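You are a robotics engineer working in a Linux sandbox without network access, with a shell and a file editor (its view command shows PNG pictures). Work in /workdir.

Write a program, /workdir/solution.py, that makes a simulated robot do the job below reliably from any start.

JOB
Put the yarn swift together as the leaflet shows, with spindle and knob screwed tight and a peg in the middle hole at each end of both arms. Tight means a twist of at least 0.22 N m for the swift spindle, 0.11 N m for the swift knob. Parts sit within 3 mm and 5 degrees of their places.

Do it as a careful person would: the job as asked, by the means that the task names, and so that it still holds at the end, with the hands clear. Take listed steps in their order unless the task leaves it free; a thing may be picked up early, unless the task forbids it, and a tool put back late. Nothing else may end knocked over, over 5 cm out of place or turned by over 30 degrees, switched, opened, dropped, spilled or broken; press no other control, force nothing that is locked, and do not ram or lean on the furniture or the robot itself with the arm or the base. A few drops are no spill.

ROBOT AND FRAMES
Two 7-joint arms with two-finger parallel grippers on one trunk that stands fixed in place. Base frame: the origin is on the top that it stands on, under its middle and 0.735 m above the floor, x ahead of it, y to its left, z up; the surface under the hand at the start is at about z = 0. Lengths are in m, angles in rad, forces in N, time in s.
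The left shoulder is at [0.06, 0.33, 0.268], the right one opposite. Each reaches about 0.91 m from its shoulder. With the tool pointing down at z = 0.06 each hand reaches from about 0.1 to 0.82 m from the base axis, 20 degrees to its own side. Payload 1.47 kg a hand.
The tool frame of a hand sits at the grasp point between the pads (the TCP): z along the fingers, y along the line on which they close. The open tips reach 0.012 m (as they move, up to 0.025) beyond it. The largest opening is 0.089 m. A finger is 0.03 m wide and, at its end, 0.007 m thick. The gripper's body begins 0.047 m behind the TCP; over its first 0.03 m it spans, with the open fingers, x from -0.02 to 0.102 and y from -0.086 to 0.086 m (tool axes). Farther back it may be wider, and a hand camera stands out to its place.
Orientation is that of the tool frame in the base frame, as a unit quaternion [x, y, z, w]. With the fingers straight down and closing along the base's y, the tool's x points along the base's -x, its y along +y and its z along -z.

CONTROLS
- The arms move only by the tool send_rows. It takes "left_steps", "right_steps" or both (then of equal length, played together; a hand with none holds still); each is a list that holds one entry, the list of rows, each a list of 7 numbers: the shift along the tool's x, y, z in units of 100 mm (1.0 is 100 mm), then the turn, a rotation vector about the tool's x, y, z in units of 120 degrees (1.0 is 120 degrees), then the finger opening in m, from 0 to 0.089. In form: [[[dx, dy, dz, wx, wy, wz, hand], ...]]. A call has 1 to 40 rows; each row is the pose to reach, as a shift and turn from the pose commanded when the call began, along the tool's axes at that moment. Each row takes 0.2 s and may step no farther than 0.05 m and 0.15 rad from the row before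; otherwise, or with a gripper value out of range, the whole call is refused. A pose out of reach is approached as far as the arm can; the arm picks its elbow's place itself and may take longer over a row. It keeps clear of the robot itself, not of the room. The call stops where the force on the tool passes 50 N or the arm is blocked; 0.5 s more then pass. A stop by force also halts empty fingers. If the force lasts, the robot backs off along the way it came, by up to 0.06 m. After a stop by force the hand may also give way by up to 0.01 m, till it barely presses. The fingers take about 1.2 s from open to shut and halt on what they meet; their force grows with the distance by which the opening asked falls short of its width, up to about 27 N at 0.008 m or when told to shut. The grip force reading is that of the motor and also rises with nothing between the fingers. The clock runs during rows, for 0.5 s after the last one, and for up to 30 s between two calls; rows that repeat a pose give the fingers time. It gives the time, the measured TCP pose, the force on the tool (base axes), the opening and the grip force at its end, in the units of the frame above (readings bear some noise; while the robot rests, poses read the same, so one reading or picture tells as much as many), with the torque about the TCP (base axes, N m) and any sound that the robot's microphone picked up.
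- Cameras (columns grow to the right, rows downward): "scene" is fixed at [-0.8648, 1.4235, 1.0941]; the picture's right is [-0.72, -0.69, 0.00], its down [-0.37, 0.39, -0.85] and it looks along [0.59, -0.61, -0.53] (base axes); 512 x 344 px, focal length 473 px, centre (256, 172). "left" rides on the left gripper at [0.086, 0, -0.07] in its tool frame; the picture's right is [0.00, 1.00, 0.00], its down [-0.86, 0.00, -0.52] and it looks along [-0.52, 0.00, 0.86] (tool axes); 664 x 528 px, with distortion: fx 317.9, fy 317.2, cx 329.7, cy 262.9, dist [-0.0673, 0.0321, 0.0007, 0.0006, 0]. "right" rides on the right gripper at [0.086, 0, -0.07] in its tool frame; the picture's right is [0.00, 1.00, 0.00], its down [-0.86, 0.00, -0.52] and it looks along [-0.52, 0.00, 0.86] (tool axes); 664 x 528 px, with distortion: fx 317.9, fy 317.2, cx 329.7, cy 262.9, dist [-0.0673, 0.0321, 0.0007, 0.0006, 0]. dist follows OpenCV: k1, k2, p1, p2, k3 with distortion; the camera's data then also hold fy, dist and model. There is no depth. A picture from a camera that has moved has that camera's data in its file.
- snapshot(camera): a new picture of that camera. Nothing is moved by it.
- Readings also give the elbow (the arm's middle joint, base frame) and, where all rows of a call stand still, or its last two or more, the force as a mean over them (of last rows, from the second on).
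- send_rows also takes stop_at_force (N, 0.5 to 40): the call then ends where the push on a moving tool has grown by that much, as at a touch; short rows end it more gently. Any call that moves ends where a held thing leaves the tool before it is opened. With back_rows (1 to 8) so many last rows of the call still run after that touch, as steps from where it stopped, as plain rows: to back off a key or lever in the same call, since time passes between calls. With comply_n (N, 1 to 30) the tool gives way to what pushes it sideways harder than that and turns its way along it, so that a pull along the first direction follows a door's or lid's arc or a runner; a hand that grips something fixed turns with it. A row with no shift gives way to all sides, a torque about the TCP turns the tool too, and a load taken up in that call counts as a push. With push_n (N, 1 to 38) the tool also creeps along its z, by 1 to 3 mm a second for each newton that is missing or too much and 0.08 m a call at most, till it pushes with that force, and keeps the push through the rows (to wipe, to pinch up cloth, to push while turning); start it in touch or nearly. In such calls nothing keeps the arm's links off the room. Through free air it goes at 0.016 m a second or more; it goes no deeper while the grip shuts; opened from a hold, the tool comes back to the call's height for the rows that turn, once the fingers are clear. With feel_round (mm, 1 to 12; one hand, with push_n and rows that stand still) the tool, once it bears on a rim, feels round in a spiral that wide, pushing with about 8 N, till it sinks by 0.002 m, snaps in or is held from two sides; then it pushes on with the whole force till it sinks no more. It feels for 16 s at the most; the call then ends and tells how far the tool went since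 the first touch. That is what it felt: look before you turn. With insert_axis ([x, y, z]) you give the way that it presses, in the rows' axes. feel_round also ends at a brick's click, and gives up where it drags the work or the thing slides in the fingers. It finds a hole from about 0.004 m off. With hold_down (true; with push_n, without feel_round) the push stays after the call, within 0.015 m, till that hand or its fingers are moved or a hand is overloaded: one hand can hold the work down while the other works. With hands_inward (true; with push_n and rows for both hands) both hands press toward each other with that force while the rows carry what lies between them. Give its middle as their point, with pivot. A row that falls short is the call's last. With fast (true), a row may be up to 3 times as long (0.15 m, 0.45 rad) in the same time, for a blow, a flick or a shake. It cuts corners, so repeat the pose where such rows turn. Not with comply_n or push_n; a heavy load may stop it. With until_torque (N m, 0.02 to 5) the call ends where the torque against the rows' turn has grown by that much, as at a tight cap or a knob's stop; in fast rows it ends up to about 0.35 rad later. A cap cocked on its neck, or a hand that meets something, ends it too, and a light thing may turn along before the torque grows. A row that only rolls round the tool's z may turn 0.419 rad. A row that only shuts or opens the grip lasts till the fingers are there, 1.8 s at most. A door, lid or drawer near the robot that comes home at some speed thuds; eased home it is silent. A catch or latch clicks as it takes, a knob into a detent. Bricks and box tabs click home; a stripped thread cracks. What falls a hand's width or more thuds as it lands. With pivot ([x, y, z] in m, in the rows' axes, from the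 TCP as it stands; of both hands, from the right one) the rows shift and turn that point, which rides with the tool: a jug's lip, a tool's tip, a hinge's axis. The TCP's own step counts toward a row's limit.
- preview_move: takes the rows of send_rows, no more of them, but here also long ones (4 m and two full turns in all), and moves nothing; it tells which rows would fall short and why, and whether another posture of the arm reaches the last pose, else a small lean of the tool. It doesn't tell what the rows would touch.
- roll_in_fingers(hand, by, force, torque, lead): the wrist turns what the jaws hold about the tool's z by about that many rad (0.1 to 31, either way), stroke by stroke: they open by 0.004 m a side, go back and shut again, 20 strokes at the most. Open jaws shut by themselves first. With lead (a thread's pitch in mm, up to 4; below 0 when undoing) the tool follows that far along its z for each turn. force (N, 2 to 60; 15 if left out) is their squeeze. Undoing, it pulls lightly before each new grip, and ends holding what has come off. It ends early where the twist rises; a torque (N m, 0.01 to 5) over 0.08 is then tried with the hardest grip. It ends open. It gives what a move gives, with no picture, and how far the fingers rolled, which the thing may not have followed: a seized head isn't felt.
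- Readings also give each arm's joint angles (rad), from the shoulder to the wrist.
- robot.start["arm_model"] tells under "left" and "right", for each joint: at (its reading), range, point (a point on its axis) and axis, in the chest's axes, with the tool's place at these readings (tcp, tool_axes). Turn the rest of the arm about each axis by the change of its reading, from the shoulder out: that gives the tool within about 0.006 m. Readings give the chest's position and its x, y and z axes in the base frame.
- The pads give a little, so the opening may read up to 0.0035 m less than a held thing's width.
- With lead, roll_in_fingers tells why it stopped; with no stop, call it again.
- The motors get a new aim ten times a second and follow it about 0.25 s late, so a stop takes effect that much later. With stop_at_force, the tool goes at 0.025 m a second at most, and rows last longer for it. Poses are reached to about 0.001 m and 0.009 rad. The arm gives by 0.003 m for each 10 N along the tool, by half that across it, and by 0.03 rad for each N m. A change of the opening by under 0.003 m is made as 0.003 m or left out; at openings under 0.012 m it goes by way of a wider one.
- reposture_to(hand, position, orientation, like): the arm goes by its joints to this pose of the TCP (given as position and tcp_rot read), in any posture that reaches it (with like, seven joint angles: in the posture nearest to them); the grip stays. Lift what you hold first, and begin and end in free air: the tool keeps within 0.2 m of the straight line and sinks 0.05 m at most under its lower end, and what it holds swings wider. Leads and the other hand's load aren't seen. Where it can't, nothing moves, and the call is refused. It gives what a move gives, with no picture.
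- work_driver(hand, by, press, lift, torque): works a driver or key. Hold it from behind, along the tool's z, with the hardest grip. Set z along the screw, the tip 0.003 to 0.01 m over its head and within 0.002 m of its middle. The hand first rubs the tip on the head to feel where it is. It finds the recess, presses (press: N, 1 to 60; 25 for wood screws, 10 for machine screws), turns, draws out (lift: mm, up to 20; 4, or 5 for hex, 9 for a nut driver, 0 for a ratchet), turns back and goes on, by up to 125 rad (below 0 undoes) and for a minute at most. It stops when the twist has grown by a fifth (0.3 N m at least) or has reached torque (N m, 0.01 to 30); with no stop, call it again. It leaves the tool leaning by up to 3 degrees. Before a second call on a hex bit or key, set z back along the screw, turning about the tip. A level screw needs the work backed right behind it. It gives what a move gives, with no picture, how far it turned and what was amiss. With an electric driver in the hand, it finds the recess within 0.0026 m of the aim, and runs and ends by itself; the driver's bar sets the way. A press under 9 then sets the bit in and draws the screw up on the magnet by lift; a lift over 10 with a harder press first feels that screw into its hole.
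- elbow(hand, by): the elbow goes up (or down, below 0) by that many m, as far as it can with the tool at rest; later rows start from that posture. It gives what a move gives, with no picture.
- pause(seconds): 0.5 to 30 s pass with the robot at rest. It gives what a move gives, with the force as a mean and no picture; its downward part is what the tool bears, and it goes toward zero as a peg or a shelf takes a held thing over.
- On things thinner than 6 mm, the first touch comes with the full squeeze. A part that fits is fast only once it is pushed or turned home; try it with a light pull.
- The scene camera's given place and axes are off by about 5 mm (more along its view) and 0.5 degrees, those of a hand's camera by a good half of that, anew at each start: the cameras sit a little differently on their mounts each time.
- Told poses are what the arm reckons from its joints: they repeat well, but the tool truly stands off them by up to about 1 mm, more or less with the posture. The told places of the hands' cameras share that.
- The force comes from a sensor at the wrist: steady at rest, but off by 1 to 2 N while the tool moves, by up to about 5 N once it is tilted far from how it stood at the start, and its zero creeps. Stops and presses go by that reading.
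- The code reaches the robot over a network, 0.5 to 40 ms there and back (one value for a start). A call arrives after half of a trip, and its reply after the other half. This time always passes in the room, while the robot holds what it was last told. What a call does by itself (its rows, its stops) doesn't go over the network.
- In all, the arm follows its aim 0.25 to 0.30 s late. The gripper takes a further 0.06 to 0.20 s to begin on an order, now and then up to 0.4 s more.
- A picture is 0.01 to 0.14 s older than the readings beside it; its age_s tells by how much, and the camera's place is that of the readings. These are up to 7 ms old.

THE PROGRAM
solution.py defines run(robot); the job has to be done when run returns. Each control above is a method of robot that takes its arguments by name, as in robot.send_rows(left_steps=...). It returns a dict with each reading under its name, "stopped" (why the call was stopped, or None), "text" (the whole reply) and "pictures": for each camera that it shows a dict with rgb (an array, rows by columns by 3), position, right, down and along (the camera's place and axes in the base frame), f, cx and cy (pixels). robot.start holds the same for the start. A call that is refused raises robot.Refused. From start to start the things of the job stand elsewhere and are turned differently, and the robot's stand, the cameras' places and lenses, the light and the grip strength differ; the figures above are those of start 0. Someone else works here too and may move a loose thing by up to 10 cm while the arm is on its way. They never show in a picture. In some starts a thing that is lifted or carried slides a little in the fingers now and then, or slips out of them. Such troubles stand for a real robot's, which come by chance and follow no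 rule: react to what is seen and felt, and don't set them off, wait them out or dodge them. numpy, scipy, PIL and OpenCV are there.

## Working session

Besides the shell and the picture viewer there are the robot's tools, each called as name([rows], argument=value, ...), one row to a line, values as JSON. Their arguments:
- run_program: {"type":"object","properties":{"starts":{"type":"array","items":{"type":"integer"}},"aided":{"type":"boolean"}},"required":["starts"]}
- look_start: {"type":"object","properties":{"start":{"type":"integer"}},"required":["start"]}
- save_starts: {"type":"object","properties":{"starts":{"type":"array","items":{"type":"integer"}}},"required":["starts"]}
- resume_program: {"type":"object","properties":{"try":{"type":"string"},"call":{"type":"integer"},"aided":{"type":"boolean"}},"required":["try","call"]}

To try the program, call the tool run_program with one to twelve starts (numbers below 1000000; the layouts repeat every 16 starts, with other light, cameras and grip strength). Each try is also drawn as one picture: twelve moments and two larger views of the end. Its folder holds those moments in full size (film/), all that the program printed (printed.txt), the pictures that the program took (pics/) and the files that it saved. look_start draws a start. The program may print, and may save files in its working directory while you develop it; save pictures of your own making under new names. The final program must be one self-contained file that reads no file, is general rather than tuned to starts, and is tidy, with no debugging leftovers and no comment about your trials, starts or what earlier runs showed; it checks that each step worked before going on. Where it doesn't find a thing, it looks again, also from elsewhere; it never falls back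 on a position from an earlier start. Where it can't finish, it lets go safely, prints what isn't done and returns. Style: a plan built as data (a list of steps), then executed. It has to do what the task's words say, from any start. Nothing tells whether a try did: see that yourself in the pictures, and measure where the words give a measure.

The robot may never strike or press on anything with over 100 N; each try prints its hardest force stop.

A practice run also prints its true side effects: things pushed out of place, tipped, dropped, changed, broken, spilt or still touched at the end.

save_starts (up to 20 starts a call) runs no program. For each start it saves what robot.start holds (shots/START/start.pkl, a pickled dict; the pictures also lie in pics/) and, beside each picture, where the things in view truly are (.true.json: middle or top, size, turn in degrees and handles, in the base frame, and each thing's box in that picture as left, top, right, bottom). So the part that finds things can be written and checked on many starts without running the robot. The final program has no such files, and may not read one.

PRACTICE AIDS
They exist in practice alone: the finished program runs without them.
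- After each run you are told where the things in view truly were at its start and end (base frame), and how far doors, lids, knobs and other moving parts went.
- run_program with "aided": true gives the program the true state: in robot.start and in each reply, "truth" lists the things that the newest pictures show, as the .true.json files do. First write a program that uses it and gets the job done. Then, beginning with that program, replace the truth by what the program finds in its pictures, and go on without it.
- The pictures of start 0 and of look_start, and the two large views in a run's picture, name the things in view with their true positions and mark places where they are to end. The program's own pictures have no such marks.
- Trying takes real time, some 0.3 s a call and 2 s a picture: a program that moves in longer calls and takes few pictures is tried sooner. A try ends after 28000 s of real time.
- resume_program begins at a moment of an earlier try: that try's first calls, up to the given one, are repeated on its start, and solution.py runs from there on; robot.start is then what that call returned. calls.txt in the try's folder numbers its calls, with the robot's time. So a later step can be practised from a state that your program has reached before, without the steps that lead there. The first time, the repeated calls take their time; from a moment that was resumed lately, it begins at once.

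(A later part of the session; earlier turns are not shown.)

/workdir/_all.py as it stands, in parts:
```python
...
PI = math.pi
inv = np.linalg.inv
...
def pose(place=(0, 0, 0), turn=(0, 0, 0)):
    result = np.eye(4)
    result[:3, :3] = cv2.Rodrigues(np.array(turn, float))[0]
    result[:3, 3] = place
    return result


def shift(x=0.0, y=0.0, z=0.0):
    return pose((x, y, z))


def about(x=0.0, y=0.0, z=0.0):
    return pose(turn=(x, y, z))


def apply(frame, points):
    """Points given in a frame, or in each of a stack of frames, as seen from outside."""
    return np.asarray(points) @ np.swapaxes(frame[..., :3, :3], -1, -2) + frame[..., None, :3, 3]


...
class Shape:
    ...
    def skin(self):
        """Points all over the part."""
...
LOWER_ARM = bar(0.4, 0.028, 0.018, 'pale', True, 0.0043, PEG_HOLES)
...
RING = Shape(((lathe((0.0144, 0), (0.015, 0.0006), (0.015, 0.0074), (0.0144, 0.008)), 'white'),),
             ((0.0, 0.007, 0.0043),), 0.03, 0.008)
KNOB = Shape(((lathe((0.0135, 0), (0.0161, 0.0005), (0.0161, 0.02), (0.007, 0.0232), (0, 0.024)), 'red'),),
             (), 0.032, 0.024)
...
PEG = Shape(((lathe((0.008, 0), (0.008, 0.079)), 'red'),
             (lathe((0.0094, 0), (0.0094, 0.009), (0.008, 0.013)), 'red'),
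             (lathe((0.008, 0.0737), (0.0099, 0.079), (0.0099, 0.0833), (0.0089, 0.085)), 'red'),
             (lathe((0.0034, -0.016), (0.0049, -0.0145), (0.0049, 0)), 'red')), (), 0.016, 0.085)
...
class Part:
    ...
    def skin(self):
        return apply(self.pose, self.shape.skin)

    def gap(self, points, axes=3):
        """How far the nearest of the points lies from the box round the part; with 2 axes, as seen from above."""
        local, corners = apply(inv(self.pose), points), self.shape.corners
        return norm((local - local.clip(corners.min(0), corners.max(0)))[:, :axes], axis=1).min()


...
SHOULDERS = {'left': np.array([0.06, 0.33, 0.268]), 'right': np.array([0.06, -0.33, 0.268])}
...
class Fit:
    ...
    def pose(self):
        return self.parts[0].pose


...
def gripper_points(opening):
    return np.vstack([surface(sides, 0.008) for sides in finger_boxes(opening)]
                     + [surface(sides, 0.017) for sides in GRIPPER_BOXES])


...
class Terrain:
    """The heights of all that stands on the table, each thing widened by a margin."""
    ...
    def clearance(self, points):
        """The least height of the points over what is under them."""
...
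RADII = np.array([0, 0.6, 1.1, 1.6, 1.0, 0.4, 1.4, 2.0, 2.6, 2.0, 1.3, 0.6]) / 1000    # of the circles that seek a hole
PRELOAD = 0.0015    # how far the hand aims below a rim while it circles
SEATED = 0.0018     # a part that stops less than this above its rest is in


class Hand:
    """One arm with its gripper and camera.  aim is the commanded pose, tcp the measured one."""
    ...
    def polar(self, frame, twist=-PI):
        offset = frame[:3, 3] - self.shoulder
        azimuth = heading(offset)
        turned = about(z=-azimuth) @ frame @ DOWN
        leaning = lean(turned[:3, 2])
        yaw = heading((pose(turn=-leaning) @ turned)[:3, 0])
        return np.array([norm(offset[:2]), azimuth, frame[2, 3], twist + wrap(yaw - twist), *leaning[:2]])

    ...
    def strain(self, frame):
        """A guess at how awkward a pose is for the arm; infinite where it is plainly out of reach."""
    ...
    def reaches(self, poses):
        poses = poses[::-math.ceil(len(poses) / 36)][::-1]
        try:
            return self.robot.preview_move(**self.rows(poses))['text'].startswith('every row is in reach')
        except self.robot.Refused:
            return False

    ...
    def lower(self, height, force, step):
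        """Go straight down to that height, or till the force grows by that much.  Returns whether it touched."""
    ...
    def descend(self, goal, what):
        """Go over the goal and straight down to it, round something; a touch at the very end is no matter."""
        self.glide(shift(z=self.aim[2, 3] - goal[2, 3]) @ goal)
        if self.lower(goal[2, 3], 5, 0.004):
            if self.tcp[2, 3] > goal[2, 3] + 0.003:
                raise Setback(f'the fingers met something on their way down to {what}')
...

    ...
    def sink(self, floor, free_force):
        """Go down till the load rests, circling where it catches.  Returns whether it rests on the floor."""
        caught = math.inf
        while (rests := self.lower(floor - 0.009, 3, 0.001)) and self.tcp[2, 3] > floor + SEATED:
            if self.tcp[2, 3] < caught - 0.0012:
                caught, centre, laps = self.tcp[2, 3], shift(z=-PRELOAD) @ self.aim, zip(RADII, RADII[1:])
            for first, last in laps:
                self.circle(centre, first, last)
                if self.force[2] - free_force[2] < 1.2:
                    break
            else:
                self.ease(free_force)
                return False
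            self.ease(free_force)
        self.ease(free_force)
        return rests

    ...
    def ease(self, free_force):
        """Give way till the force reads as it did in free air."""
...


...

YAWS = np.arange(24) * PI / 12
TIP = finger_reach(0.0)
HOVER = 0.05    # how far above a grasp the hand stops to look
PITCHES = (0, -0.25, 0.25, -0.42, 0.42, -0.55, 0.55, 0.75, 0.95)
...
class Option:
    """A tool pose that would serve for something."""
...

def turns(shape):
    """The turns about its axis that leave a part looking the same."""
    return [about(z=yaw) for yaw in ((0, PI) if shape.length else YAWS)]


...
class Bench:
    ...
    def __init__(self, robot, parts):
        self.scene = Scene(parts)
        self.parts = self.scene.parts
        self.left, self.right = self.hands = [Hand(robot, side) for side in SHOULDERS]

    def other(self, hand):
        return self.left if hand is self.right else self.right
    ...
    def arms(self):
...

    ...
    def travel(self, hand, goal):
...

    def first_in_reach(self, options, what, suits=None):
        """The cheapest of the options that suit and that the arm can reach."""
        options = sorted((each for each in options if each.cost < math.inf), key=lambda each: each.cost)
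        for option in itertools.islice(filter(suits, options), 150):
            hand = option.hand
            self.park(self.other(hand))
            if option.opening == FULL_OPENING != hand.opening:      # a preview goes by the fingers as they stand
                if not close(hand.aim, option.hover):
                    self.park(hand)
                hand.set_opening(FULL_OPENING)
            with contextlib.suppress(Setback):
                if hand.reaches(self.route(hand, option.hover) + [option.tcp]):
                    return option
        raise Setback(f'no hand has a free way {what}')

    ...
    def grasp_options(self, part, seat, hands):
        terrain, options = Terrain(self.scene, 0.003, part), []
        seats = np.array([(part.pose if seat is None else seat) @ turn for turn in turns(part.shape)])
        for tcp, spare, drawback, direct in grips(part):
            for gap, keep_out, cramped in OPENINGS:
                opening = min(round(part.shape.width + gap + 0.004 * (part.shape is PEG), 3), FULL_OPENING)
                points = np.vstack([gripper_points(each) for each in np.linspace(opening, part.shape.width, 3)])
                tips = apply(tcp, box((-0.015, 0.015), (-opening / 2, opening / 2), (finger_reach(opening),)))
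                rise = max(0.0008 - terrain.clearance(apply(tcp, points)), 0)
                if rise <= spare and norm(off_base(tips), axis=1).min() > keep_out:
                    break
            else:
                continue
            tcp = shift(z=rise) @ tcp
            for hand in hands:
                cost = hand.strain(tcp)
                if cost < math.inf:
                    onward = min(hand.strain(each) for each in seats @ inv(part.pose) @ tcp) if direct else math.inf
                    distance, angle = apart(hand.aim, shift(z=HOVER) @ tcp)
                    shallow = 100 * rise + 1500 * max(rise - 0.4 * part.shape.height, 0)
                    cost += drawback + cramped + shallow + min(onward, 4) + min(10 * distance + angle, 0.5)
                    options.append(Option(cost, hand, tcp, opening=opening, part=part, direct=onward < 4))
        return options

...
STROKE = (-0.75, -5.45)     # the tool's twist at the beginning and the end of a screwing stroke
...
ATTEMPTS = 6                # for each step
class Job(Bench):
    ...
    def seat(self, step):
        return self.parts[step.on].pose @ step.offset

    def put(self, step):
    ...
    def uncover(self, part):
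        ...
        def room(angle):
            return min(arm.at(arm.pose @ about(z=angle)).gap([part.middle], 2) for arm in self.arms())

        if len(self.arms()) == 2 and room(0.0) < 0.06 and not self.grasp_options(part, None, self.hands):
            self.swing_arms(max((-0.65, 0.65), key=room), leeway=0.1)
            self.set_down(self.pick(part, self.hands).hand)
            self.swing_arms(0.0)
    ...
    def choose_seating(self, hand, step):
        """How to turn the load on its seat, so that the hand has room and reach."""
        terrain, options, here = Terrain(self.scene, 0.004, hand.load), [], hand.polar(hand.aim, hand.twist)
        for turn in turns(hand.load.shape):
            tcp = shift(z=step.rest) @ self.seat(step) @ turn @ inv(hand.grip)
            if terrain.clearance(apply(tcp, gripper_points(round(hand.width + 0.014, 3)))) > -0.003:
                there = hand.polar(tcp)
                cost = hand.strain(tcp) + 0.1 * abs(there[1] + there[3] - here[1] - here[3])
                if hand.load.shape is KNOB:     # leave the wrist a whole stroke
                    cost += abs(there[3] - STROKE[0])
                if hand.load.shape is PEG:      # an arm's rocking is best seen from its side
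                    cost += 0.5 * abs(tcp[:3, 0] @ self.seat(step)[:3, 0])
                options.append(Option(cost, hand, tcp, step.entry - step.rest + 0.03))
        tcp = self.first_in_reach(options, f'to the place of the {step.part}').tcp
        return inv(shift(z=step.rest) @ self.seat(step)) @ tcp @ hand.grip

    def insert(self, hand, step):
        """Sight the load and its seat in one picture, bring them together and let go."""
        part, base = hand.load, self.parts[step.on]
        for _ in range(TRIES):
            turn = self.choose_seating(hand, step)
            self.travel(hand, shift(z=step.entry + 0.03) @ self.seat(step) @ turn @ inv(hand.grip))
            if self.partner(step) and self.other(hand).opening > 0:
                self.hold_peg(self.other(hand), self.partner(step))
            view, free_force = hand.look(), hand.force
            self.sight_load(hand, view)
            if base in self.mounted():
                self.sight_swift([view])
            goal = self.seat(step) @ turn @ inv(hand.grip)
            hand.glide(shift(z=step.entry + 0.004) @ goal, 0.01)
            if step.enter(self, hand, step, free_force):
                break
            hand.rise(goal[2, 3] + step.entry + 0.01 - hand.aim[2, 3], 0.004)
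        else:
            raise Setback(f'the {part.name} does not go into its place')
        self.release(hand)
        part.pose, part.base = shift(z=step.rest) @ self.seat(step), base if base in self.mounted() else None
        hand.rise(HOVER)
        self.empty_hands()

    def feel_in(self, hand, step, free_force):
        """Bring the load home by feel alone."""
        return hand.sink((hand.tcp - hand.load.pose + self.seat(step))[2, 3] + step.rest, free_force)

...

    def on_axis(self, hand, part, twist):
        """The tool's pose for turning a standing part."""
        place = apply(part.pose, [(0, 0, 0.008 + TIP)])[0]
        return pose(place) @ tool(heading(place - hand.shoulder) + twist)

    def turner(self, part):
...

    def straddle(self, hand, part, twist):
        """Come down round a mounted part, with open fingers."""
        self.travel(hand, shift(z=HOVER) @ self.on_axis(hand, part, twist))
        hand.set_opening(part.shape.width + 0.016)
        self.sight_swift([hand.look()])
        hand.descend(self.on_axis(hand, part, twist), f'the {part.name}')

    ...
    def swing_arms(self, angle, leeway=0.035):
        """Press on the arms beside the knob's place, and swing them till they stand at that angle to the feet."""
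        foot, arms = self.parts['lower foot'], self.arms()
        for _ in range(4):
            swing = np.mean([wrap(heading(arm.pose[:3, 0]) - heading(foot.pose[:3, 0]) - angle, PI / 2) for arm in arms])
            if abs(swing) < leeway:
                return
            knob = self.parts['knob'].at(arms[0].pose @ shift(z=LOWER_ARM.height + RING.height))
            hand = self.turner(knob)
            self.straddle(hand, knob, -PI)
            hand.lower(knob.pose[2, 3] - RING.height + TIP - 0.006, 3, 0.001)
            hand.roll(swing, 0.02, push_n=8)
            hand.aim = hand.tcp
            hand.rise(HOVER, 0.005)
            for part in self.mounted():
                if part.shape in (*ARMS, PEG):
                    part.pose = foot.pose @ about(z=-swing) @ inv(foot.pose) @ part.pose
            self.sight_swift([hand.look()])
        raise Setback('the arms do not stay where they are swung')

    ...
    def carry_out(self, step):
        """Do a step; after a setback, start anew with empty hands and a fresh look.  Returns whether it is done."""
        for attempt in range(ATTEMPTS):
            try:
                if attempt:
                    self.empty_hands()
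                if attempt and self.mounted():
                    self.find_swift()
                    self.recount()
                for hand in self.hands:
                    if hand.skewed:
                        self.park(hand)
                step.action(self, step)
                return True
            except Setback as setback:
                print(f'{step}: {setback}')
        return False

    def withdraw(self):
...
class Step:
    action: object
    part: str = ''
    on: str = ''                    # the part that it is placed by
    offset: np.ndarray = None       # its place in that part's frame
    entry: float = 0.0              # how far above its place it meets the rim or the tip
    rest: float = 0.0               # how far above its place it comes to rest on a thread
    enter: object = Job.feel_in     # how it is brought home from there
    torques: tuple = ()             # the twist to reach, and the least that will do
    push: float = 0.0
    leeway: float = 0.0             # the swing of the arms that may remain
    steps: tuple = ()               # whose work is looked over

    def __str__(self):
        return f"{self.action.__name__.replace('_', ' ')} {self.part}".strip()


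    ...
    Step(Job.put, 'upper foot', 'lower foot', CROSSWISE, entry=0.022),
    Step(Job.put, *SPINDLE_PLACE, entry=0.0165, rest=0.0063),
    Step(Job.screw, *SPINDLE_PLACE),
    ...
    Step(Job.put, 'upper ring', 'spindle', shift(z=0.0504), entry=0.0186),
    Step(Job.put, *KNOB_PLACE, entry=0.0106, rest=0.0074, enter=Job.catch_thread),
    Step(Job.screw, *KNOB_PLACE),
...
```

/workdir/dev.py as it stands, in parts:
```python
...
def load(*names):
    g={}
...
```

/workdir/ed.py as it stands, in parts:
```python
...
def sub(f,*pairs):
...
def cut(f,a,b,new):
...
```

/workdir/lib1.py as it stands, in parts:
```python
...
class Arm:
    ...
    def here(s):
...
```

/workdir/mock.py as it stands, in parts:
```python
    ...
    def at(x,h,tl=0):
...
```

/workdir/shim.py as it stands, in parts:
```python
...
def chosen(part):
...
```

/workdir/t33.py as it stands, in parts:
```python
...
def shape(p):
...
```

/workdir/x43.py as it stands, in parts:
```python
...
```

View /workdir/runs/045_start104/film.png

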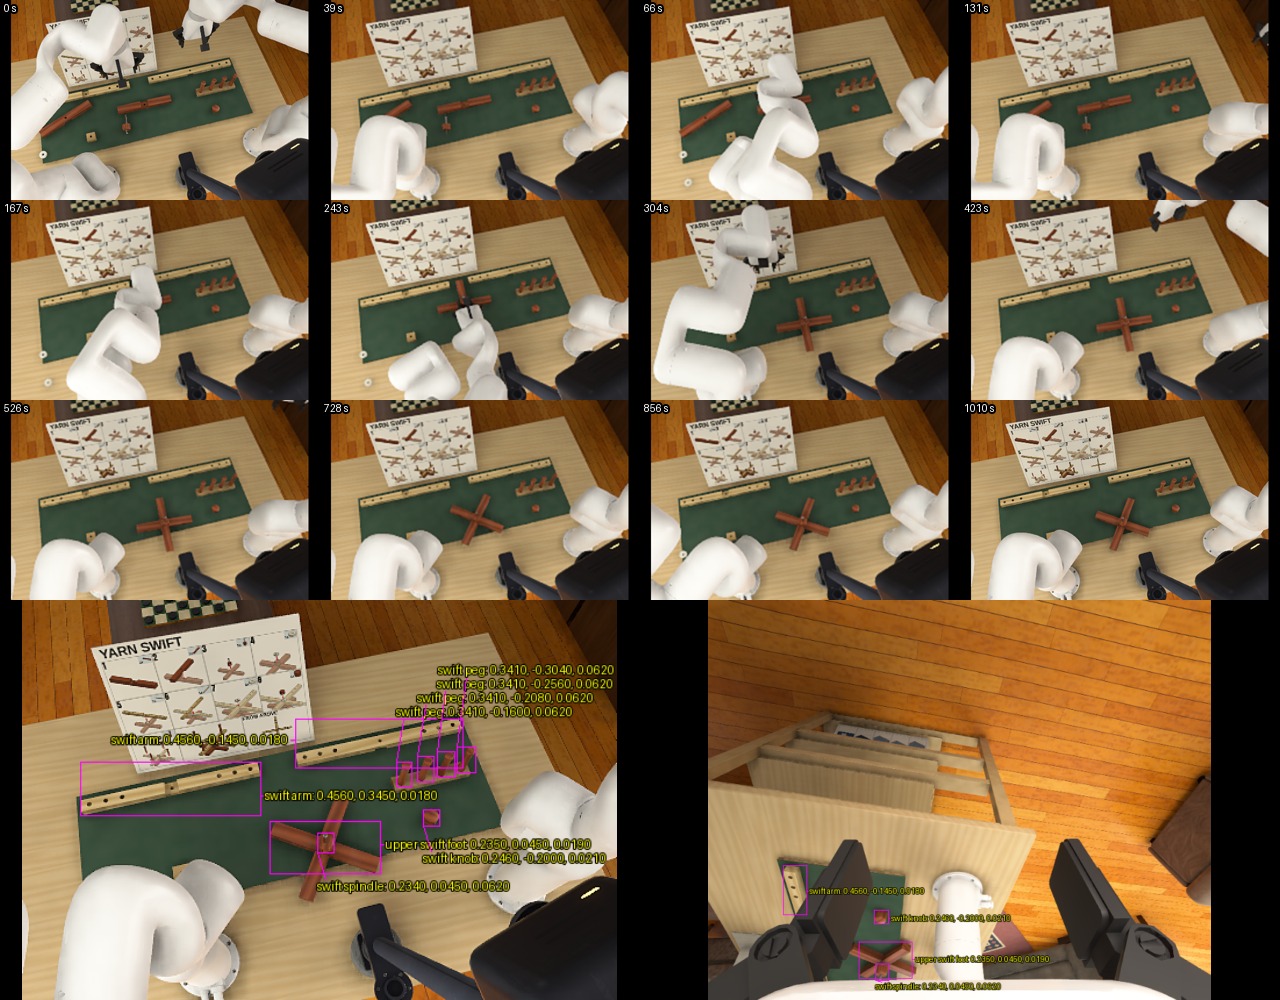

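```bash
cd /workdir && grep -n "sight_swift\|INJECT\|=== STEP 1[5-9]\|push_n" runs/045_start94/log.txt | awk '/STEP 15 /{p=1} p' | cut -c1-170 | head -24
```

```text
662:=== STEP 15 call 457
678:  INJECT slip of peg 1 at 10 of 16 (390.1 192.6 200.2 y-20.2 t180.0)
688:    sight_swift ('sh0.86', [('lower foot', '0.96', '(341.1 149.7 9.0 y-90.3 t0.0)'), ('lower arm', '1.00', '(341.1 149.7 63.4 y-90.2 t0.0)'), ('upper arm', '0.78', '(
689:=== STEP 15r1 call 477
725:    sight_swift ('sh0.86', [('lower foot', '0.88', '(340.9 150.1 9.0 y-90.5 t0.0)'), ('lower arm', '0.99', '(340.9 150.1 63.4 y-90.2 t0.0)'), ('upper arm', '0.67', '(
729:      #513 1115s send l n33 {'push_n': 8} [342.1 148.9 103.8] w48.4 F [-1.7  0.9  6.7] T [-0.01  0.05  0.06] J[0.5, -0.2, 0.0, 2.7, 0.0, 0.7, -0.7] 
732:    sight_swift ('sh0.86', [('lower foot', '0.96', '(341.3 149.8 9.0 y-90.6 t0.0)'), ('lower arm', '0.95', '(341.3 149.8 63.4 y-126.2 t0.0)'), ('upper arm', '0.91', '
763:    sight_swift ('sh0.93', [('lower foot', '0.99', '(347.6 137.3 9.0 y-92.9 t0.0)'), ('lower arm', '0.98', '(347.6 137.3 63.4 y-128.4 t0.0)'), ('upper arm', '0.93', '
767:      #545 1190s send l n31 {'push_n': 8} [341.8 146.5 103.8] w49.2 F [-3.1 -3.5  8.3] T [-0.04  0.01 -0.08] J[0.3, -0.2, 0.3, 2.7, 0.1, 0.7, 0.5] 
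774:    sight_swift ('sh0.83', [('lower foot', '0.96', '(347.7 141.1 9.0 y-93.0 t0.0)'), ('lower arm', '0.97', '(347.7 141.1 63.4 y-101.8 t0.0)'), ('upper arm', '0.76', '
775:=== STEP 15r2 call 550
822:    sight_swift ('sh0.88', [('lower foot', '0.90', '(348.0 141.7 9.0 y-93.4 t0.0)'), ('lower arm', '0.99', '(348.0 141.7 63.4 y-101.8 t0.0)'), ('upper arm', '0.91', '
854:    sight_swift ('sh0.89', [('lower foot', '0.90', '(348.1 141.7 9.0 y-93.3 t0.0)'), ('lower arm', '1.00', '(348.1 141.7 63.4 y-102.3 t0.0)'), ('upper arm', '0.92', '
865:=== STEP 16 call 609
887:    sight_swift ('sh0.90', [('lower foot', '0.92', '(347.8 141.9 9.0 y-93.3 t0.0)'), ('lower arm', '0.98', '(347.8 141.9 63.4 y-102.3 t0.0)'), ('upper arm', '0.95', '
896:    sight_swift ('sh0.77', [('lower foot', '0.25', '(346.9 141.9 9.0 y-92.9 t0.0)'), ('lower arm', '1.00', '(346.9 141.9 63.4 y-102.2 t0.0)'), ('upper arm', '0.68', '
910:    sight_swift ('sh0.74', [('lower foot', '0.42', '(347.0 142.0 9.0 y-92.7 t0.0)'), ('lower arm', '1.00', '(347.0 142.0 63.4 y-102.1 t0.0)'), ('upper arm', '0.65', '
922:=== STEP 17 call 643
938:  INJECT slip of peg 3 at 20 of 21 (205.7 174.3 203.3 y71.8 t165.8)
951:    sight_swift ('sh0.82', [('lower foot', '0.88', '(347.9 141.4 9.0 y-93.1 t0.0)'), ('lower arm', '0.95', '(347.9 141.4 63.4 y-102.2 t0.0)'), ('upper arm', '0.76', '
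956:    sight_swift ('sh0.89', [('lower foot', '0.86', '(348.4 141.4 9.0 y-93.3 t0.0)'), ('lower arm', '0.99', '(348.4 141.4 63.4 y-102.2 t0.0)'), ('upper arm', '0.84', '
964:    sight_swift ('sh0.88', [('lower foot', '0.91', '(346.9 142.1 9.0 y-92.9 t0.0)'), ('lower arm', '1.00', '(346.9 142.1 63.4 y-102.1 t0.0)'), ('upper arm', '0.83', '
966:=== STEP 17r1 call 676
1000:    sight_swift ('sh0.75', [('lower foot', '0.45', '(347.6 142.1 9.0 y-92.9 t0.0)'), ('lower arm', '0.95', '(347.6 142.1 63.4 y-102.2 t0.0)'), ('upper arm', '0.79', 
```

```bash
cd /workdir && sed -n 732,763p runs/045_start94/log.txt | sed 's/ T \[[^]]*\]//' | cut -c1-220; cat st.py
```

```text
    sight_swift ('sh0.86', [('lower foot', '0.96', '(341.3 149.8 9.0 y-90.6 t0.0)'), ('lower arm', '0.95', '(341.3 149.8 63.4 y-126.2 t0.0)'), ('upper arm', '0.91', '(341.3 149.8 63.4 y-35.8 t0.0)')], 'err [ 1.3 -0.2  0.
      #516 1124s send l n22  [165.4 731.5 321.4] w48.0 F [-0.1 -0.2  0.5] J[-0.5, -0.3, -0.7, 2.0, -0.2, 1.4, 0.1] 
      #517 1125s send l n4  [132.  743.5 330.2] w48.0 F [ 0.1 -0.2  0.4] J[-0.6, -0.3, -0.7, 2.0, -0.2, 1.4, 0.2] 
    first_in_reach to the peg 1: R [0.5, 0.8, 0.04, -2.31, 0.7, -0.64] c1.47 0.038  0.1s
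      #519 1130s send r n22  [ 486.3 -495.8  232. ] w47.6 F [ 0.  -0.4 -0.6] J[-0.5, -0.2, 0.0, 2.3, 0.5, 0.8, -0.9] 
      #520 1135s send r n22  [449.9 -25.4 132.6] w47.6 F [-0.1 -0.4 -0.5] J[0.1, 0.1, 0.4, 2.4, 1.4, 0.7, -2.2] 
      #521 1137s send r n7  [405.5  28.2  86.3] w47.6 F [-0.2 -0.3 -0.5] J[0.0, 0.3, 0.6, 2.4, 1.6, 0.7, -2.5] 
      #522 1138s send r n1  [405.4  28.2  86.3] w37.6 F [-0.3 -0.2 -0.5] J[0.0, 0.3, 0.6, 2.4, 1.6, 0.7, -2.5] 
      #523 shot 99 right
    locate ('peg 1', 'q0.91', '(401.5 92.6 18.9 y3.9 t90.0)', 'err [-0.1  0.2 -0.1] true [0.404, 0.058, 0.019] y3 t90') 0.2s
    first_in_reach to the peg 1: R [0.5, 0.8, 0.04, -2.31, 0.7, -0.64] c0.98 0.038  0.0s
      #525 1140s send r n3  [406.6  29.   86.4] w37.6 F [-0.1 -0.2 -0.5] J[0.0, 0.3, 0.6, 2.4, 1.6, 0.7, -2.5] 
      #526 1143s send r n13 {'stop_at_force': 5} [406.1  28.7  36.5] w37.6 F [-0.1  0.1 -0.5] J[0.0, 0.5, 0.5, 2.3, 1.6, 0.6, -2.7] 
      #527 shot 100 right
      #528 1145s send r n1  [406.4  28.8  36.8] w16.0 F [-0.2 -0.2 -0.5] J[0.0, 0.5, 0.5, 2.3, 1.6, 0.6, -2.7] 
    close_on ('peg 1', 'sh0.82', '(401.3 92.7 18.8 y4.1 t90.0)', 'err [-1.3  0.2 -0.2] true [0.405, 0.058, 0.019] y2 t90', 'grip', '(22.3 0.0 62.7 y175.5 t144.8)') 0.1s
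      #529 1146s send r n6  [406.2  28.9  56.4] w16.0 F [-0.3 -0.4 -0.6] J[0.0, 0.4, 0.5, 2.3, 1.6, 0.6, -2.6] 
    first_in_reach to set the peg 1 down: R [0.47, 0.58, 0.04, -2.08, 0.83, -0.47] c0.36  INDIRECT 0.3s
      #531 1150s send r n12  [454.7 -70.9  67. ] w16.0 F [-0.2 -0.3 -0.4] J[-0.1, 0.4, 0.4, 2.3, 1.3, 0.8, -2.5] 
      #532 1153s send r n20 {'stop_at_force': 3} [454.8 -70.8  46.5] w15.6 F [-0.1 -0.2 -0.4] J[-0.1, 0.4, 0.4, 2.3, 1.3, 0.8, -2.6] stopped in row 13 (right hand): TOUCH
      #533 1154s send r n1  [454.8 -70.8  46.5] w30.0 F [-0.1 -0.2 -0.3] J[-0.1, 0.4, 0.4, 2.3, 1.3, 0.8, -2.6] 
      #534 1156s send r n5  [454.  -70.6  97.1] w30.0 F [-0.1 -0.3 -0.3] J[-0.1, 0.3, 0.4, 2.3, 1.3, 0.9, -2.4] 
      #535 shot 101 right
    locate ('peg 1', 'q0.97', '(449.7 -9.7 18.9 y4.9 t90.0)', 'err [-0.3 -0.1 -0.1] true [0.453, -0.044, 0.019] y2 t90') 0.2s
    set_down  0.6s
      #536 1161s send r n22  [ 476.6 -489.9  208.8] w30.0 F [ 0.1 -0.2 -0.6] J[-0.5, -0.2, -0.0, 2.4, 0.6, 0.9, -1.1] 
      #537 1166s send r n22  [ 167.9 -738.8  319.7] w30.0 F [ 0.1 -0.1 -0.6] J[-1.0, -0.2, -0.3, 2.0, -0.0, 1.3, -0.0] 
      #538 1167s send r n5  [ 130.8 -744.3  330. ] w30.0 F [ 0.  -0.2 -0.7] J[-1.1, -0.2, -0.3, 2.0, -0.0, 1.4, 0.0] 
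      #539 1172s send l n22  [340.5 149.6 172.5] w48.0 F [0.2 0.  0.3] J[0.4, -0.4, 0.2, 2.6, 0.1, 0.9, -0.1] 
      #540 1174s send l n3  [341.7 149.3 172.9] w48.0 F [0.3 0.1 0.8] J[0.4, -0.4, 0.2, 2.6, 0.1, 0.9, -0.1] 
      #541 shot 102 left
    sight_swift ('sh0.93', [('lower foot', '0.99', '(347.6 137.3 9.0 y-92.9 t0.0)'), ('lower arm', '0.98', '(347.6 137.3 63.4 y-128.4 t0.0)'), ('upper arm', '0.93', '(347.6 137.3 63.4 y-38.5 t0.0)')], 'err [ 0.6 -0.7  0.
from dev import *
import _all
def job_at(run,k):
    st=pickle.load(open(f'/workdir/runs/{run}/state_{k}.pkl','rb'));n=int(run.split('start')[1])%16
    class R:
        start=pickle.load(open(f'/workdir/shots/{n}/start.pkl','rb'))
    J=Job(R,[Part(n,s) for n,s in PARTS.items()]);J.scene.board=Part('board',BOARD,st['board'])
    for n,(T,m,*_) in st['parts'].items():
        if m is True: m=next((x.on for x in PLAN if x.part==n),'board')
        J.parts[n].pose,J.parts[n].base=T,J.parts.get(m,J.scene.board) if m else None
    for h,d in zip(J.hands,st['hands']): h.__dict__.update(d);h.load=h.load and J.parts[h.load];h.tcp=h.aim;h.twist=h.polar(h.aim)[3]
    return J
```

```bash
cd /workdir && cat ed.py && cat > e46.py <<'E'
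from ed import *
sub('d_hand','''SEATED = 0.0018     # a part that stops less than this above its rest is in
''','''SEATED = 0.0018     # a part that stops less than this above its rest is in
NEARLY = 0.0036     # and so is one that stops less than this above it, if a few circles bring it no lower
''','''                caught, centre, laps = self.tcp[2, 3], shift(z=-PRELOAD) @ self.aim, zip(RADII, RADII[1:])
''','''                caught, centre = self.tcp[2, 3], shift(z=-PRELOAD) @ self.aim
                laps = zip(RADII[:4] if caught < floor + NEARLY else RADII, RADII[1:])
''','''                self.ease(free_force)
                return False
''','''                self.ease(free_force)
                return caught < floor + NEARLY
''','''        poses = poses[::-math.ceil(len(poses) / 36)][::-1]
''','''        """Whether the arm can follow the poses; of a long way, the middle is thinned out."""
        if len(poses) > 40:
            poses = poses[:10] + poses[10:-20:math.ceil(len(poses) / 10) - 3] + poses[-20:]
''')
sub('e_work','''def turns(shape):
    """The turns about its axis that leave a part looking the same."""
    return [about(z=yaw) for yaw in ((0, PI) if shape.length else YAWS)]
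''','''def seatings(hand, shape, grip, seat, terrain):
    """The tool poses that put a part in that grip on its seat with room for the gripper, the least awkward first."""
    points = gripper_points(shape.width + 0.014)
    for tcp in sorted(seat @ TURNS[::12 if shape.length else 1] @ inv(grip), key=hand.strain):
        if hand.strain(tcp) < math.inf and terrain.clearance(apply(tcp, points)) > -0.003:
            yield tcp
''','''YAWS = np.arange(24) * PI / 12
''','''YAWS = np.arange(24) * PI / 12
TURNS = np.array([about(z=yaw) for yaw in YAWS])
''','''        terrain, options = Terrain(self.scene, 0.003, part), []
        seats = np.array([(part.pose if seat is None else seat) @ turn for turn in turns(part.shape)])
''','''        terrain, surroundings, options = Terrain(self.scene, 0.003, part), Terrain(self.scene, 0.004, part), []
''','''                    onward = min(hand.strain(each) for each in seats @ inv(part.pose) @ tcp) if direct else math.inf
''','''                    ends = [tcp] if seat is None else seatings(hand, part.shape, inv(tcp) @ part.pose, seat, surroundings)
                    onward = next(map(hand.strain, ends), math.inf) if direct else math.inf
''','''        self.left, self.right = self.hands = [Hand(robot, side) for side in SHOULDERS]
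''','''        self.left, self.right = self.hands = [Hand(robot, side) for side in SHOULDERS]
        self.chosen, self.failed = [], []   # the options taken in the present step, and those that led to a setback
''','''        """The cheapest of the options that suit and that the arm can reach."""
        options = sorted((each for each in options if each.cost < math.inf), key=lambda each: each.cost)
''','''        """The cheapest of the options that suit and that the arm can reach.  What has failed before costs more."""
        options = sorted((each for each in options if each.cost < math.inf),
                         key=lambda each: each.cost + 0.3 * sum(map(each.like, self.failed)))
''','''                    return option
''','''                    self.chosen.append(option)
                    return option
''')
sub('f_job','''        return self.parts[step.on].pose @ step.offset
''','''        """Where the step's part comes to rest."""
        return shift(z=step.rest) @ self.parts[step.on].pose @ step.offset
''','''            return min(arm.at(arm.pose @ about(z=angle)).gap([part.middle], 2) for arm in self.arms())

        if len(self.arms()) == 2 and room(0.0) < 0.06 and not self.grasp_options(part, None, self.hands):
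            self.swing_arms(max((-0.65, 0.65), key=room), leeway=0.1)
''','''            return min(arm.at(arm.pose @ about(z=angle)).gap(part.skin(), 2) for arm in self.arms())

        if len(self.arms()) == 2 and room(0.0) < 0.045 and not (room(0.0) and self.grasp_options(part, None, self.hands)):
            self.swing_arms(max((-0.65, -0.35, 0.35, 0.65), key=room), leeway=0.1)
''')
cut('f_job','''        terrain, options, here = Terrain(self.scene, 0.004, hand.load)''','''    def insert(self''','''        shape, seat, here, options = hand.load.shape, self.seat(step), hand.polar(hand.aim, hand.twist), []
        for tcp in seatings(hand, shape, hand.grip, seat, Terrain(self.scene, 0.004, hand.load)):
            there = hand.polar(tcp)
            cost = hand.strain(tcp) + 0.1 * abs(there[1] + there[3] - here[1] - here[3])
            if shape is KNOB:   # leave the wrist a whole stroke
                cost += abs(there[3] - STROKE[0])
            if shape is PEG:    # an arm's rocking is best seen from its side
                cost += 0.5 * abs(tcp[:3, 0] @ seat[:3, 0])
            options.append(Option(cost, hand, tcp, step.entry + 0.03))
        return inv(seat) @ self.first_in_reach(options, f'to the place of the {step.part}').tcp @ hand.grip

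''')
sub('f_job','''shift(z=step.rest) @ self.seat(step), base if base''','''self.seat(step), base if base''',
'''self.seat(step))[2, 3] + step.rest, free_force)''','''self.seat(step))[2, 3], free_force)''',
'''    entry: float = 0.0              # how far above its place it meets the rim or the tip
    rest: float = 0.0               # how far above its place it comes to rest on a thread
''','''    rest: float = 0.0               # how far above its place it comes to rest on a thread
    entry: float = 0.0              # how far above its rest it meets the rim or the tip
''','entry=0.0165, rest=0.0063','rest=0.0063, entry=0.0102','entry=0.0106, rest=0.0074','rest=0.0074, entry=0.0032',
'''    def on_axis(self, hand, part, twist):
        """The tool's pose for turning a standing part."""
        place = apply(part.pose, [(0, 0, 0.008 + TIP)])[0]
''','''    def on_axis(self, hand, part, twist, height=0.008):
        """The tool's pose for turning a standing part, with the finger tips at that height on it."""
        place = apply(part.pose, [(0, 0, height + TIP)])[0]
''','''    def straddle(self, hand, part, twist):
        """Come down round a mounted part, with open fingers."""
        self.travel(hand, shift(z=HOVER) @ self.on_axis(hand, part, twist))
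''','''    def straddle(self, hand, part, twist, height=0.008):
        """Come down round a mounted part, with open fingers."""
        self.travel(hand, shift(z=HOVER) @ self.on_axis(hand, part, twist, height))
''','''hand.descend(self.on_axis(hand, part, twist), f'the''','''hand.descend(self.on_axis(hand, part, twist, height), f'the''',
'''        foot, arms = self.parts['lower foot'], self.arms()
''','''        foot, spindle, arms = self.parts['lower foot'], self.parts['spindle'], self.arms()
''','''            knob = self.parts['knob'].at(arms[0].pose @ shift(z=LOWER_ARM.height + RING.height))
            hand = self.turner(knob)
            self.straddle(hand, knob, -PI)
            hand.lower(knob.pose[2, 3] - RING.height + TIP - 0.006, 3, 0.001)
''','''            hand = self.turner(spindle)
            self.straddle(hand, spindle, -PI, height=0.066)
            hand.lower(arms[0].pose[2, 3] + LOWER_ARM.height + TIP - 0.006, 3, 0.001)
''','''        for attempt in range(ATTEMPTS):
''','''        self.chosen, self.failed = [], []
        for attempt in range(ATTEMPTS):
''','''                print(f'{step}: {setback}')
''','''                print(f'{step}: {setback}')
                self.failed += self.chosen[-1:]
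''')
E
python e46.py; grep -n "turns(\|\.rest\b" src/*.py shim.py mock.py x43.py; cat shim.py
```

```text
def path(f): return '/workdir/'+(f if '.' in f else f'src/{f}.py')
def sub(f,*pairs):
    f=path(f);s=open(f).read()
    for a,b in zip(pairs[::2],pairs[1::2]):
        assert s.count(a)==1,(f,s.count(a),a)
        s=s.replace(a,b)
    open(f,'w').write(s)
def cut(f,a,b,new):
    f=path(f);s=open(f).read();assert s.count(a)==1,(a,s.count(a));i=s.index(a);j=s.index(b,i+1) if b else len(s)
    open(f,'w').write(s[:i]+new+s[j:])
src/f_job.py:41:        return shift(z=step.rest) @ self.parts[step.on].pose @ step.offset
shim.py:92:    _after(Job, _n, lambda s, r, h, st, f: (r, 'over floor %.1f' % (((h.load.pose - s.seat(st))[2, 3] - st.rest) * 1000), 'free', np.round(f, 1)))
mock.py:57:    floor=(hand.tcp-hand.load.pose+s.seat(step))[2,3]+step.rest


# ================================================================ DEV SHIM
import pickle, base64, time, traceback, os
np.set_printoptions(precision=4, suppress=True, linewidth=200)
_LOG = open('log.txt', 'w')
def log(*a):
    print(*a, file=_LOG, flush=True)
def _p(T):
    if T is None: return 'None'
    e = Rotation.from_matrix(T[:3, :3]).as_euler('ZYX', degrees=True)
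    return '(%.1f %.1f %.1f y%.1f t%.1f)' % (*(T[:3, 3] * 1000), e[0], np.degrees(tilt(T)))
class _Robot:
    def __init__(s, robot):
        s._r = robot; s.start = robot.start; s.Refused = robot.Refused; s.n = RESUME_CALL; s.shots = []; s.truth = robot.start.get('truth'); s.t = 0
    def __getattr__(s, name):
        def f(**kw):
            r = getattr(s._r, name)(**kw)
            s.n += 1
            if name == 'preview_move':
                if not r['text'].startswith('every'): log('      preview:', r['text'][:240])
                return r
            s.t = r.get('time', s.t)
            if r.get('truth'): s.truth = r['truth']
            if name != 'snapshot':
                side = kw.get('hand') or ('left' if 'left_steps' in kw else 'right')
                o = {k: v for k, v in kw.items() if 'steps' not in k}
                ex = ' | '.join(l for l in r['text'].split('\n') if not l.startswith(('left_', 'right_', 'chest', 'time', 'left joints', 'right joints', 'truth')))
                ex = ex.replace("the force on the tool changed by as much as was asked; the commanded pose now lies on the row's line, as far along as the tool got", 'TOUCH').replace('the torque grew by the amount asked; the commanded pose is now the measured one', 'TORQUE')
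                log('      #%d %.0fs %s %s n%d %s' % (s.n, s.t, name[:4], side[0], len(kw.get(side + '_steps', [[]])[0]), o or ''), np.round(np.array(r[side + '_position']) * 1000, 1), 'w%.1f' % (r[side + '_width'] * 1000),
                    'F', np.round(r[side + '_wrist_force'], 1), 'T', np.round(r[side + '_ft_torque'], 2), 'J%s' % np.round(r[side + '_joint angles'], 1).tolist(), ex[:260])
            else:
                s.last = r
            return r
        return f
def _snap(): return {p.name: (p.pose, p.base and p.base.name) for p in JOB.parts.values()}
_look = Hand.look
def _dev_look(s):
    v = _look(s); R = s.robot; pic = dict(R.last['pictures'][s.side])
    pic['rgb'] = cv2.imencode('.jpg', pic['rgb'], [cv2.IMWRITE_JPEG_QUALITY, 97, cv2.IMWRITE_JPEG_SAMPLING_FACTOR, cv2.IMWRITE_JPEG_SAMPLING_FACTOR_444])[1]
    R.shots.append(dict(call=R.n, side=s.side, pic=pic, tcp=s.tcp, w=s.width, mount=s.mount.copy(), truth=R.last.get('truth'), grip=s.grip, load=s.load and s.load.name,
                        before=_snap()))
    log('      #%d shot %d %s' % (R.n, len(R.shots) - 1, s.side)); return v
Hand.look = _dev_look
def terr(part):
    T = JOB.left.robot.truth
    if not T or part.pose is None: return ''
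    key = {'lower foot': 'lower swift foot', 'upper foot': 'upper swift foot'}.get(part.name, [w for w in part.name.split() if w not in ('lower', 'upper')][0])
    T = [x for x in T if key in x['name'] and ('arm' not in part.name or (x['tilt'] > 90) == ('upper' in part.name))]
    if not T: return ''
    c = part.shape.corners; mid = apply(part.pose, [(c.min(0) + c.max(0)) / 2])[0]
    x = min(T, key=lambda x: norm(x['centre'] - mid)); return 'err %s true %s y%.0f t%d' % (np.round((mid - x['centre']) * 1000, 1), x['centre'], x['yaw'], x['tilt'])
def truth(*keys):
    for x in JOB.left.robot.truth or []:
        if any(k in x['name'] for k in keys): log('   T', x['name'], x['centre'], x['yaw'], x['tilt'])
def _after(cls, name, text):
    f = getattr(cls, name, None)
    if f is None: return
    def g(s, *a, **k):
        t0 = time.process_time()
        try: r = f(s, *a, **k)
        except Setback as e:
            log('  !', name, e); raise
        if name in ('locate', 'sight_load', 'sight_swift', 'close_on') and JOB.left.robot.shots: JOB.left.robot.shots[-1]['after'] = _snap()
        try: tx = text(s, r, *a, **k)
        except Exception as e: tx = repr(e)
        log('   ', name, tx, '%.1fs' % (time.process_time() - t0)); return r
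    g.__name__ = name
    setattr(cls, name, g)
_fit = fit
FITS = []
def fit(*a, **k):
    global LAST
    LAST = _fit(*a, **k); FITS.append(LAST); del FITS[:-60]
    if a[2] is ROCKING:
        h = next(h for h in JOB.hands if h.load); tip = apply(h.load.pose, [(0, 0, -0.016)])[0]; t = apply(inv(LAST.pose), [tip])[0]; e = np.sign(t[0])
        log('    rock sh%.2f hole z %.2f  tip radial %.2f tang %.2f depth %.2f' % (LAST.share(), 1000 * apply(LAST.pose, [(e * 0.145, 0, 0.018)])[0, 2], 1000 * (e * t[0] - 0.145), 1000 * e * t[1], 1000 * (0.018 - t[2])))
    return LAST
def chosen(part):
    return next((f for f in FITS[::-1] if any(p.pose is part.pose for p in f.parts)), LAST)
_after(Scene, 'search', lambda s, r, p, *a, **k: (p.name, r and ('q%.2f' % r.quality, _p(r.pose), terr(r.parts[0]))))
_after(Bench, 'calibrate', lambda s, r, h, *a: (h.side, np.round(h.mount * 1000, 1).tolist(), 'q%.2f' % LAST.quality))
_after(Bench, 'locate', lambda s, r, p, h: (p.name, 'q%.2f' % chosen(p).quality, _p(p.pose), terr(p)))
_after(Bench, 'close_on', lambda s, r, h, p, t: (p.name, 'sh%.2f' % LAST.share(), _p(LAST.pose), terr(LAST.parts[0]), 'grip', _p(h.grip)))
_after(Bench, 'sight_load', lambda s, r, h, v: ('sh%.2f q%.2f' % (chosen(h.load).share(), chosen(h.load).quality), 'grip', _p(h.grip), terr(h.load)))
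def _sw(s, r, *a):
    L = chosen(s.parts['lower foot'])
    return ('sh%.2f' % L.share(), [(p.name, '%.2f' % L.share(part=k), _p(p.pose)) for k, p in enumerate(L.parts) if p.shape.length and p.name != 'upper foot'], terr(L.parts[0]))
_after(Bench, 'sight_swift', _sw)
_after(Bench, 'first_in_reach', lambda s, r, o, what, *a: '%s: %s %s c%.2f %s %s' % (what, r.hand.side[0].upper(), np.round(r.hand.polar(r.tcp), 2).tolist(), r.cost, r.opening or '', '' if r.direct or not r.part else 'INDIRECT'))
for _n in ('feel_in', 'catch_thread', 'steer_in', 'enter_peg'):
    _after(Job, _n, lambda s, r, h, st, f: (r, 'over floor %.1f' % (((h.load.pose - s.seat(st))[2, 3] - st.rest) * 1000), 'free', np.round(f, 1)))
_after(Bench, 'in_place', lambda s, r, p, v: (p.name, bool(r), 'sh%.2f' % LAST.share(), 'd%.1f' % (1000 * apart(LAST.pose, p.pose)[0]), _p(LAST.pose), terr(LAST.parts[0])))
_after(Job, 'steady', lambda s, r: r.side)
_after(Job, 'hold_peg', lambda s, r, h, p: (h.side, h.force.round(1)))
ALL_STEPS = list(PLAN)
for _s in PLAN: _s.enter = getattr(Job, _s.enter.__name__)
_after(Bench, 'set_down', lambda s, r, *a: '')
_init = Job.__init__
def _dev_init(s, robot, *a):
    global JOB
    _init(s, robot, *a); JOB = s
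    if RESUME_STATE:
        st = pickle.loads(base64.b64decode(RESUME_STATE))
        s.scene.board = Part('board', BOARD, st['board']); s.home = st.get('home', st['parts']['lower foot'][0])
        for n, (T, m, *_) in st['parts'].items():
            if m is True: m = next((x.on for x in ALL_STEPS if x.part == n), 'board')
            if n in s.parts: s.parts[n].pose, s.parts[n].base = T, s.parts.get(m, s.scene.board) if m else None
        for h, d in zip(s.hands, st['hands']):
            h.__dict__.update(d); h.load = h.load and s.parts[h.load]
Job.__init__ = _dev_init
def checkpoint(k):
    s = JOB; n = s.left.robot.n
    if s.scene.board is not None:
        pickle.dump(dict(call=n, step=k, home=s.home, board=s.scene.board.pose, parts=_snap(),
                         hands=[dict(mount=h.mount, aim=h.aim, opening=h.opening, grip=h.grip, source=h.source, load=h.load and h.load.name) for h in s.hands]), open('state_%s.pkl' % k, 'wb'))
    log('=== STEP', k, 'call', n)
SEEN = []
def dump(): pickle.dump(JOB.left.robot.shots, open('shots.pkl', 'wb'))
def _wrap_step(k, st):
    act = st.action
    def a(job, step):
        checkpoint(k if k not in SEEN else '%dr%d' % (k, SEEN.count(k))); SEEN.append(k); log('===', act.__name__, step.part)
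        try: act(job, step)
        except Setback as e:
            log('  !!', e); dump(); raise
        for p in job.mounted(): log('      M', p.name, _p(p.pose), terr(p))
        dump()
    a.__name__ = act.__name__; a.__doc__ = act.__doc__
    st.action = a
_run = run
def run(robot):
    R = _Robot(robot)
    for k, st in enumerate(PLAN): _wrap_step(k, st)
    del PLAN[STOP_STEP:]
    n = len(PLAN)
    del PLAN[:RESUME_STEP]
    t0 = time.process_time()
    try:
        _run(R); checkpoint(n)
        if 'experiment' in globals(): experiment(JOB)
    except Exception:
        log(traceback.format_exc()); print(traceback.format_exc()[-700:])
    finally:
        pickle.dump(R.shots, open('shots.pkl', 'wb'))
        print('calls', R.n, 'shots', len(R.shots), 'sim %.0f cpu %.0f' % (R.t, time.process_time() - t0))
```

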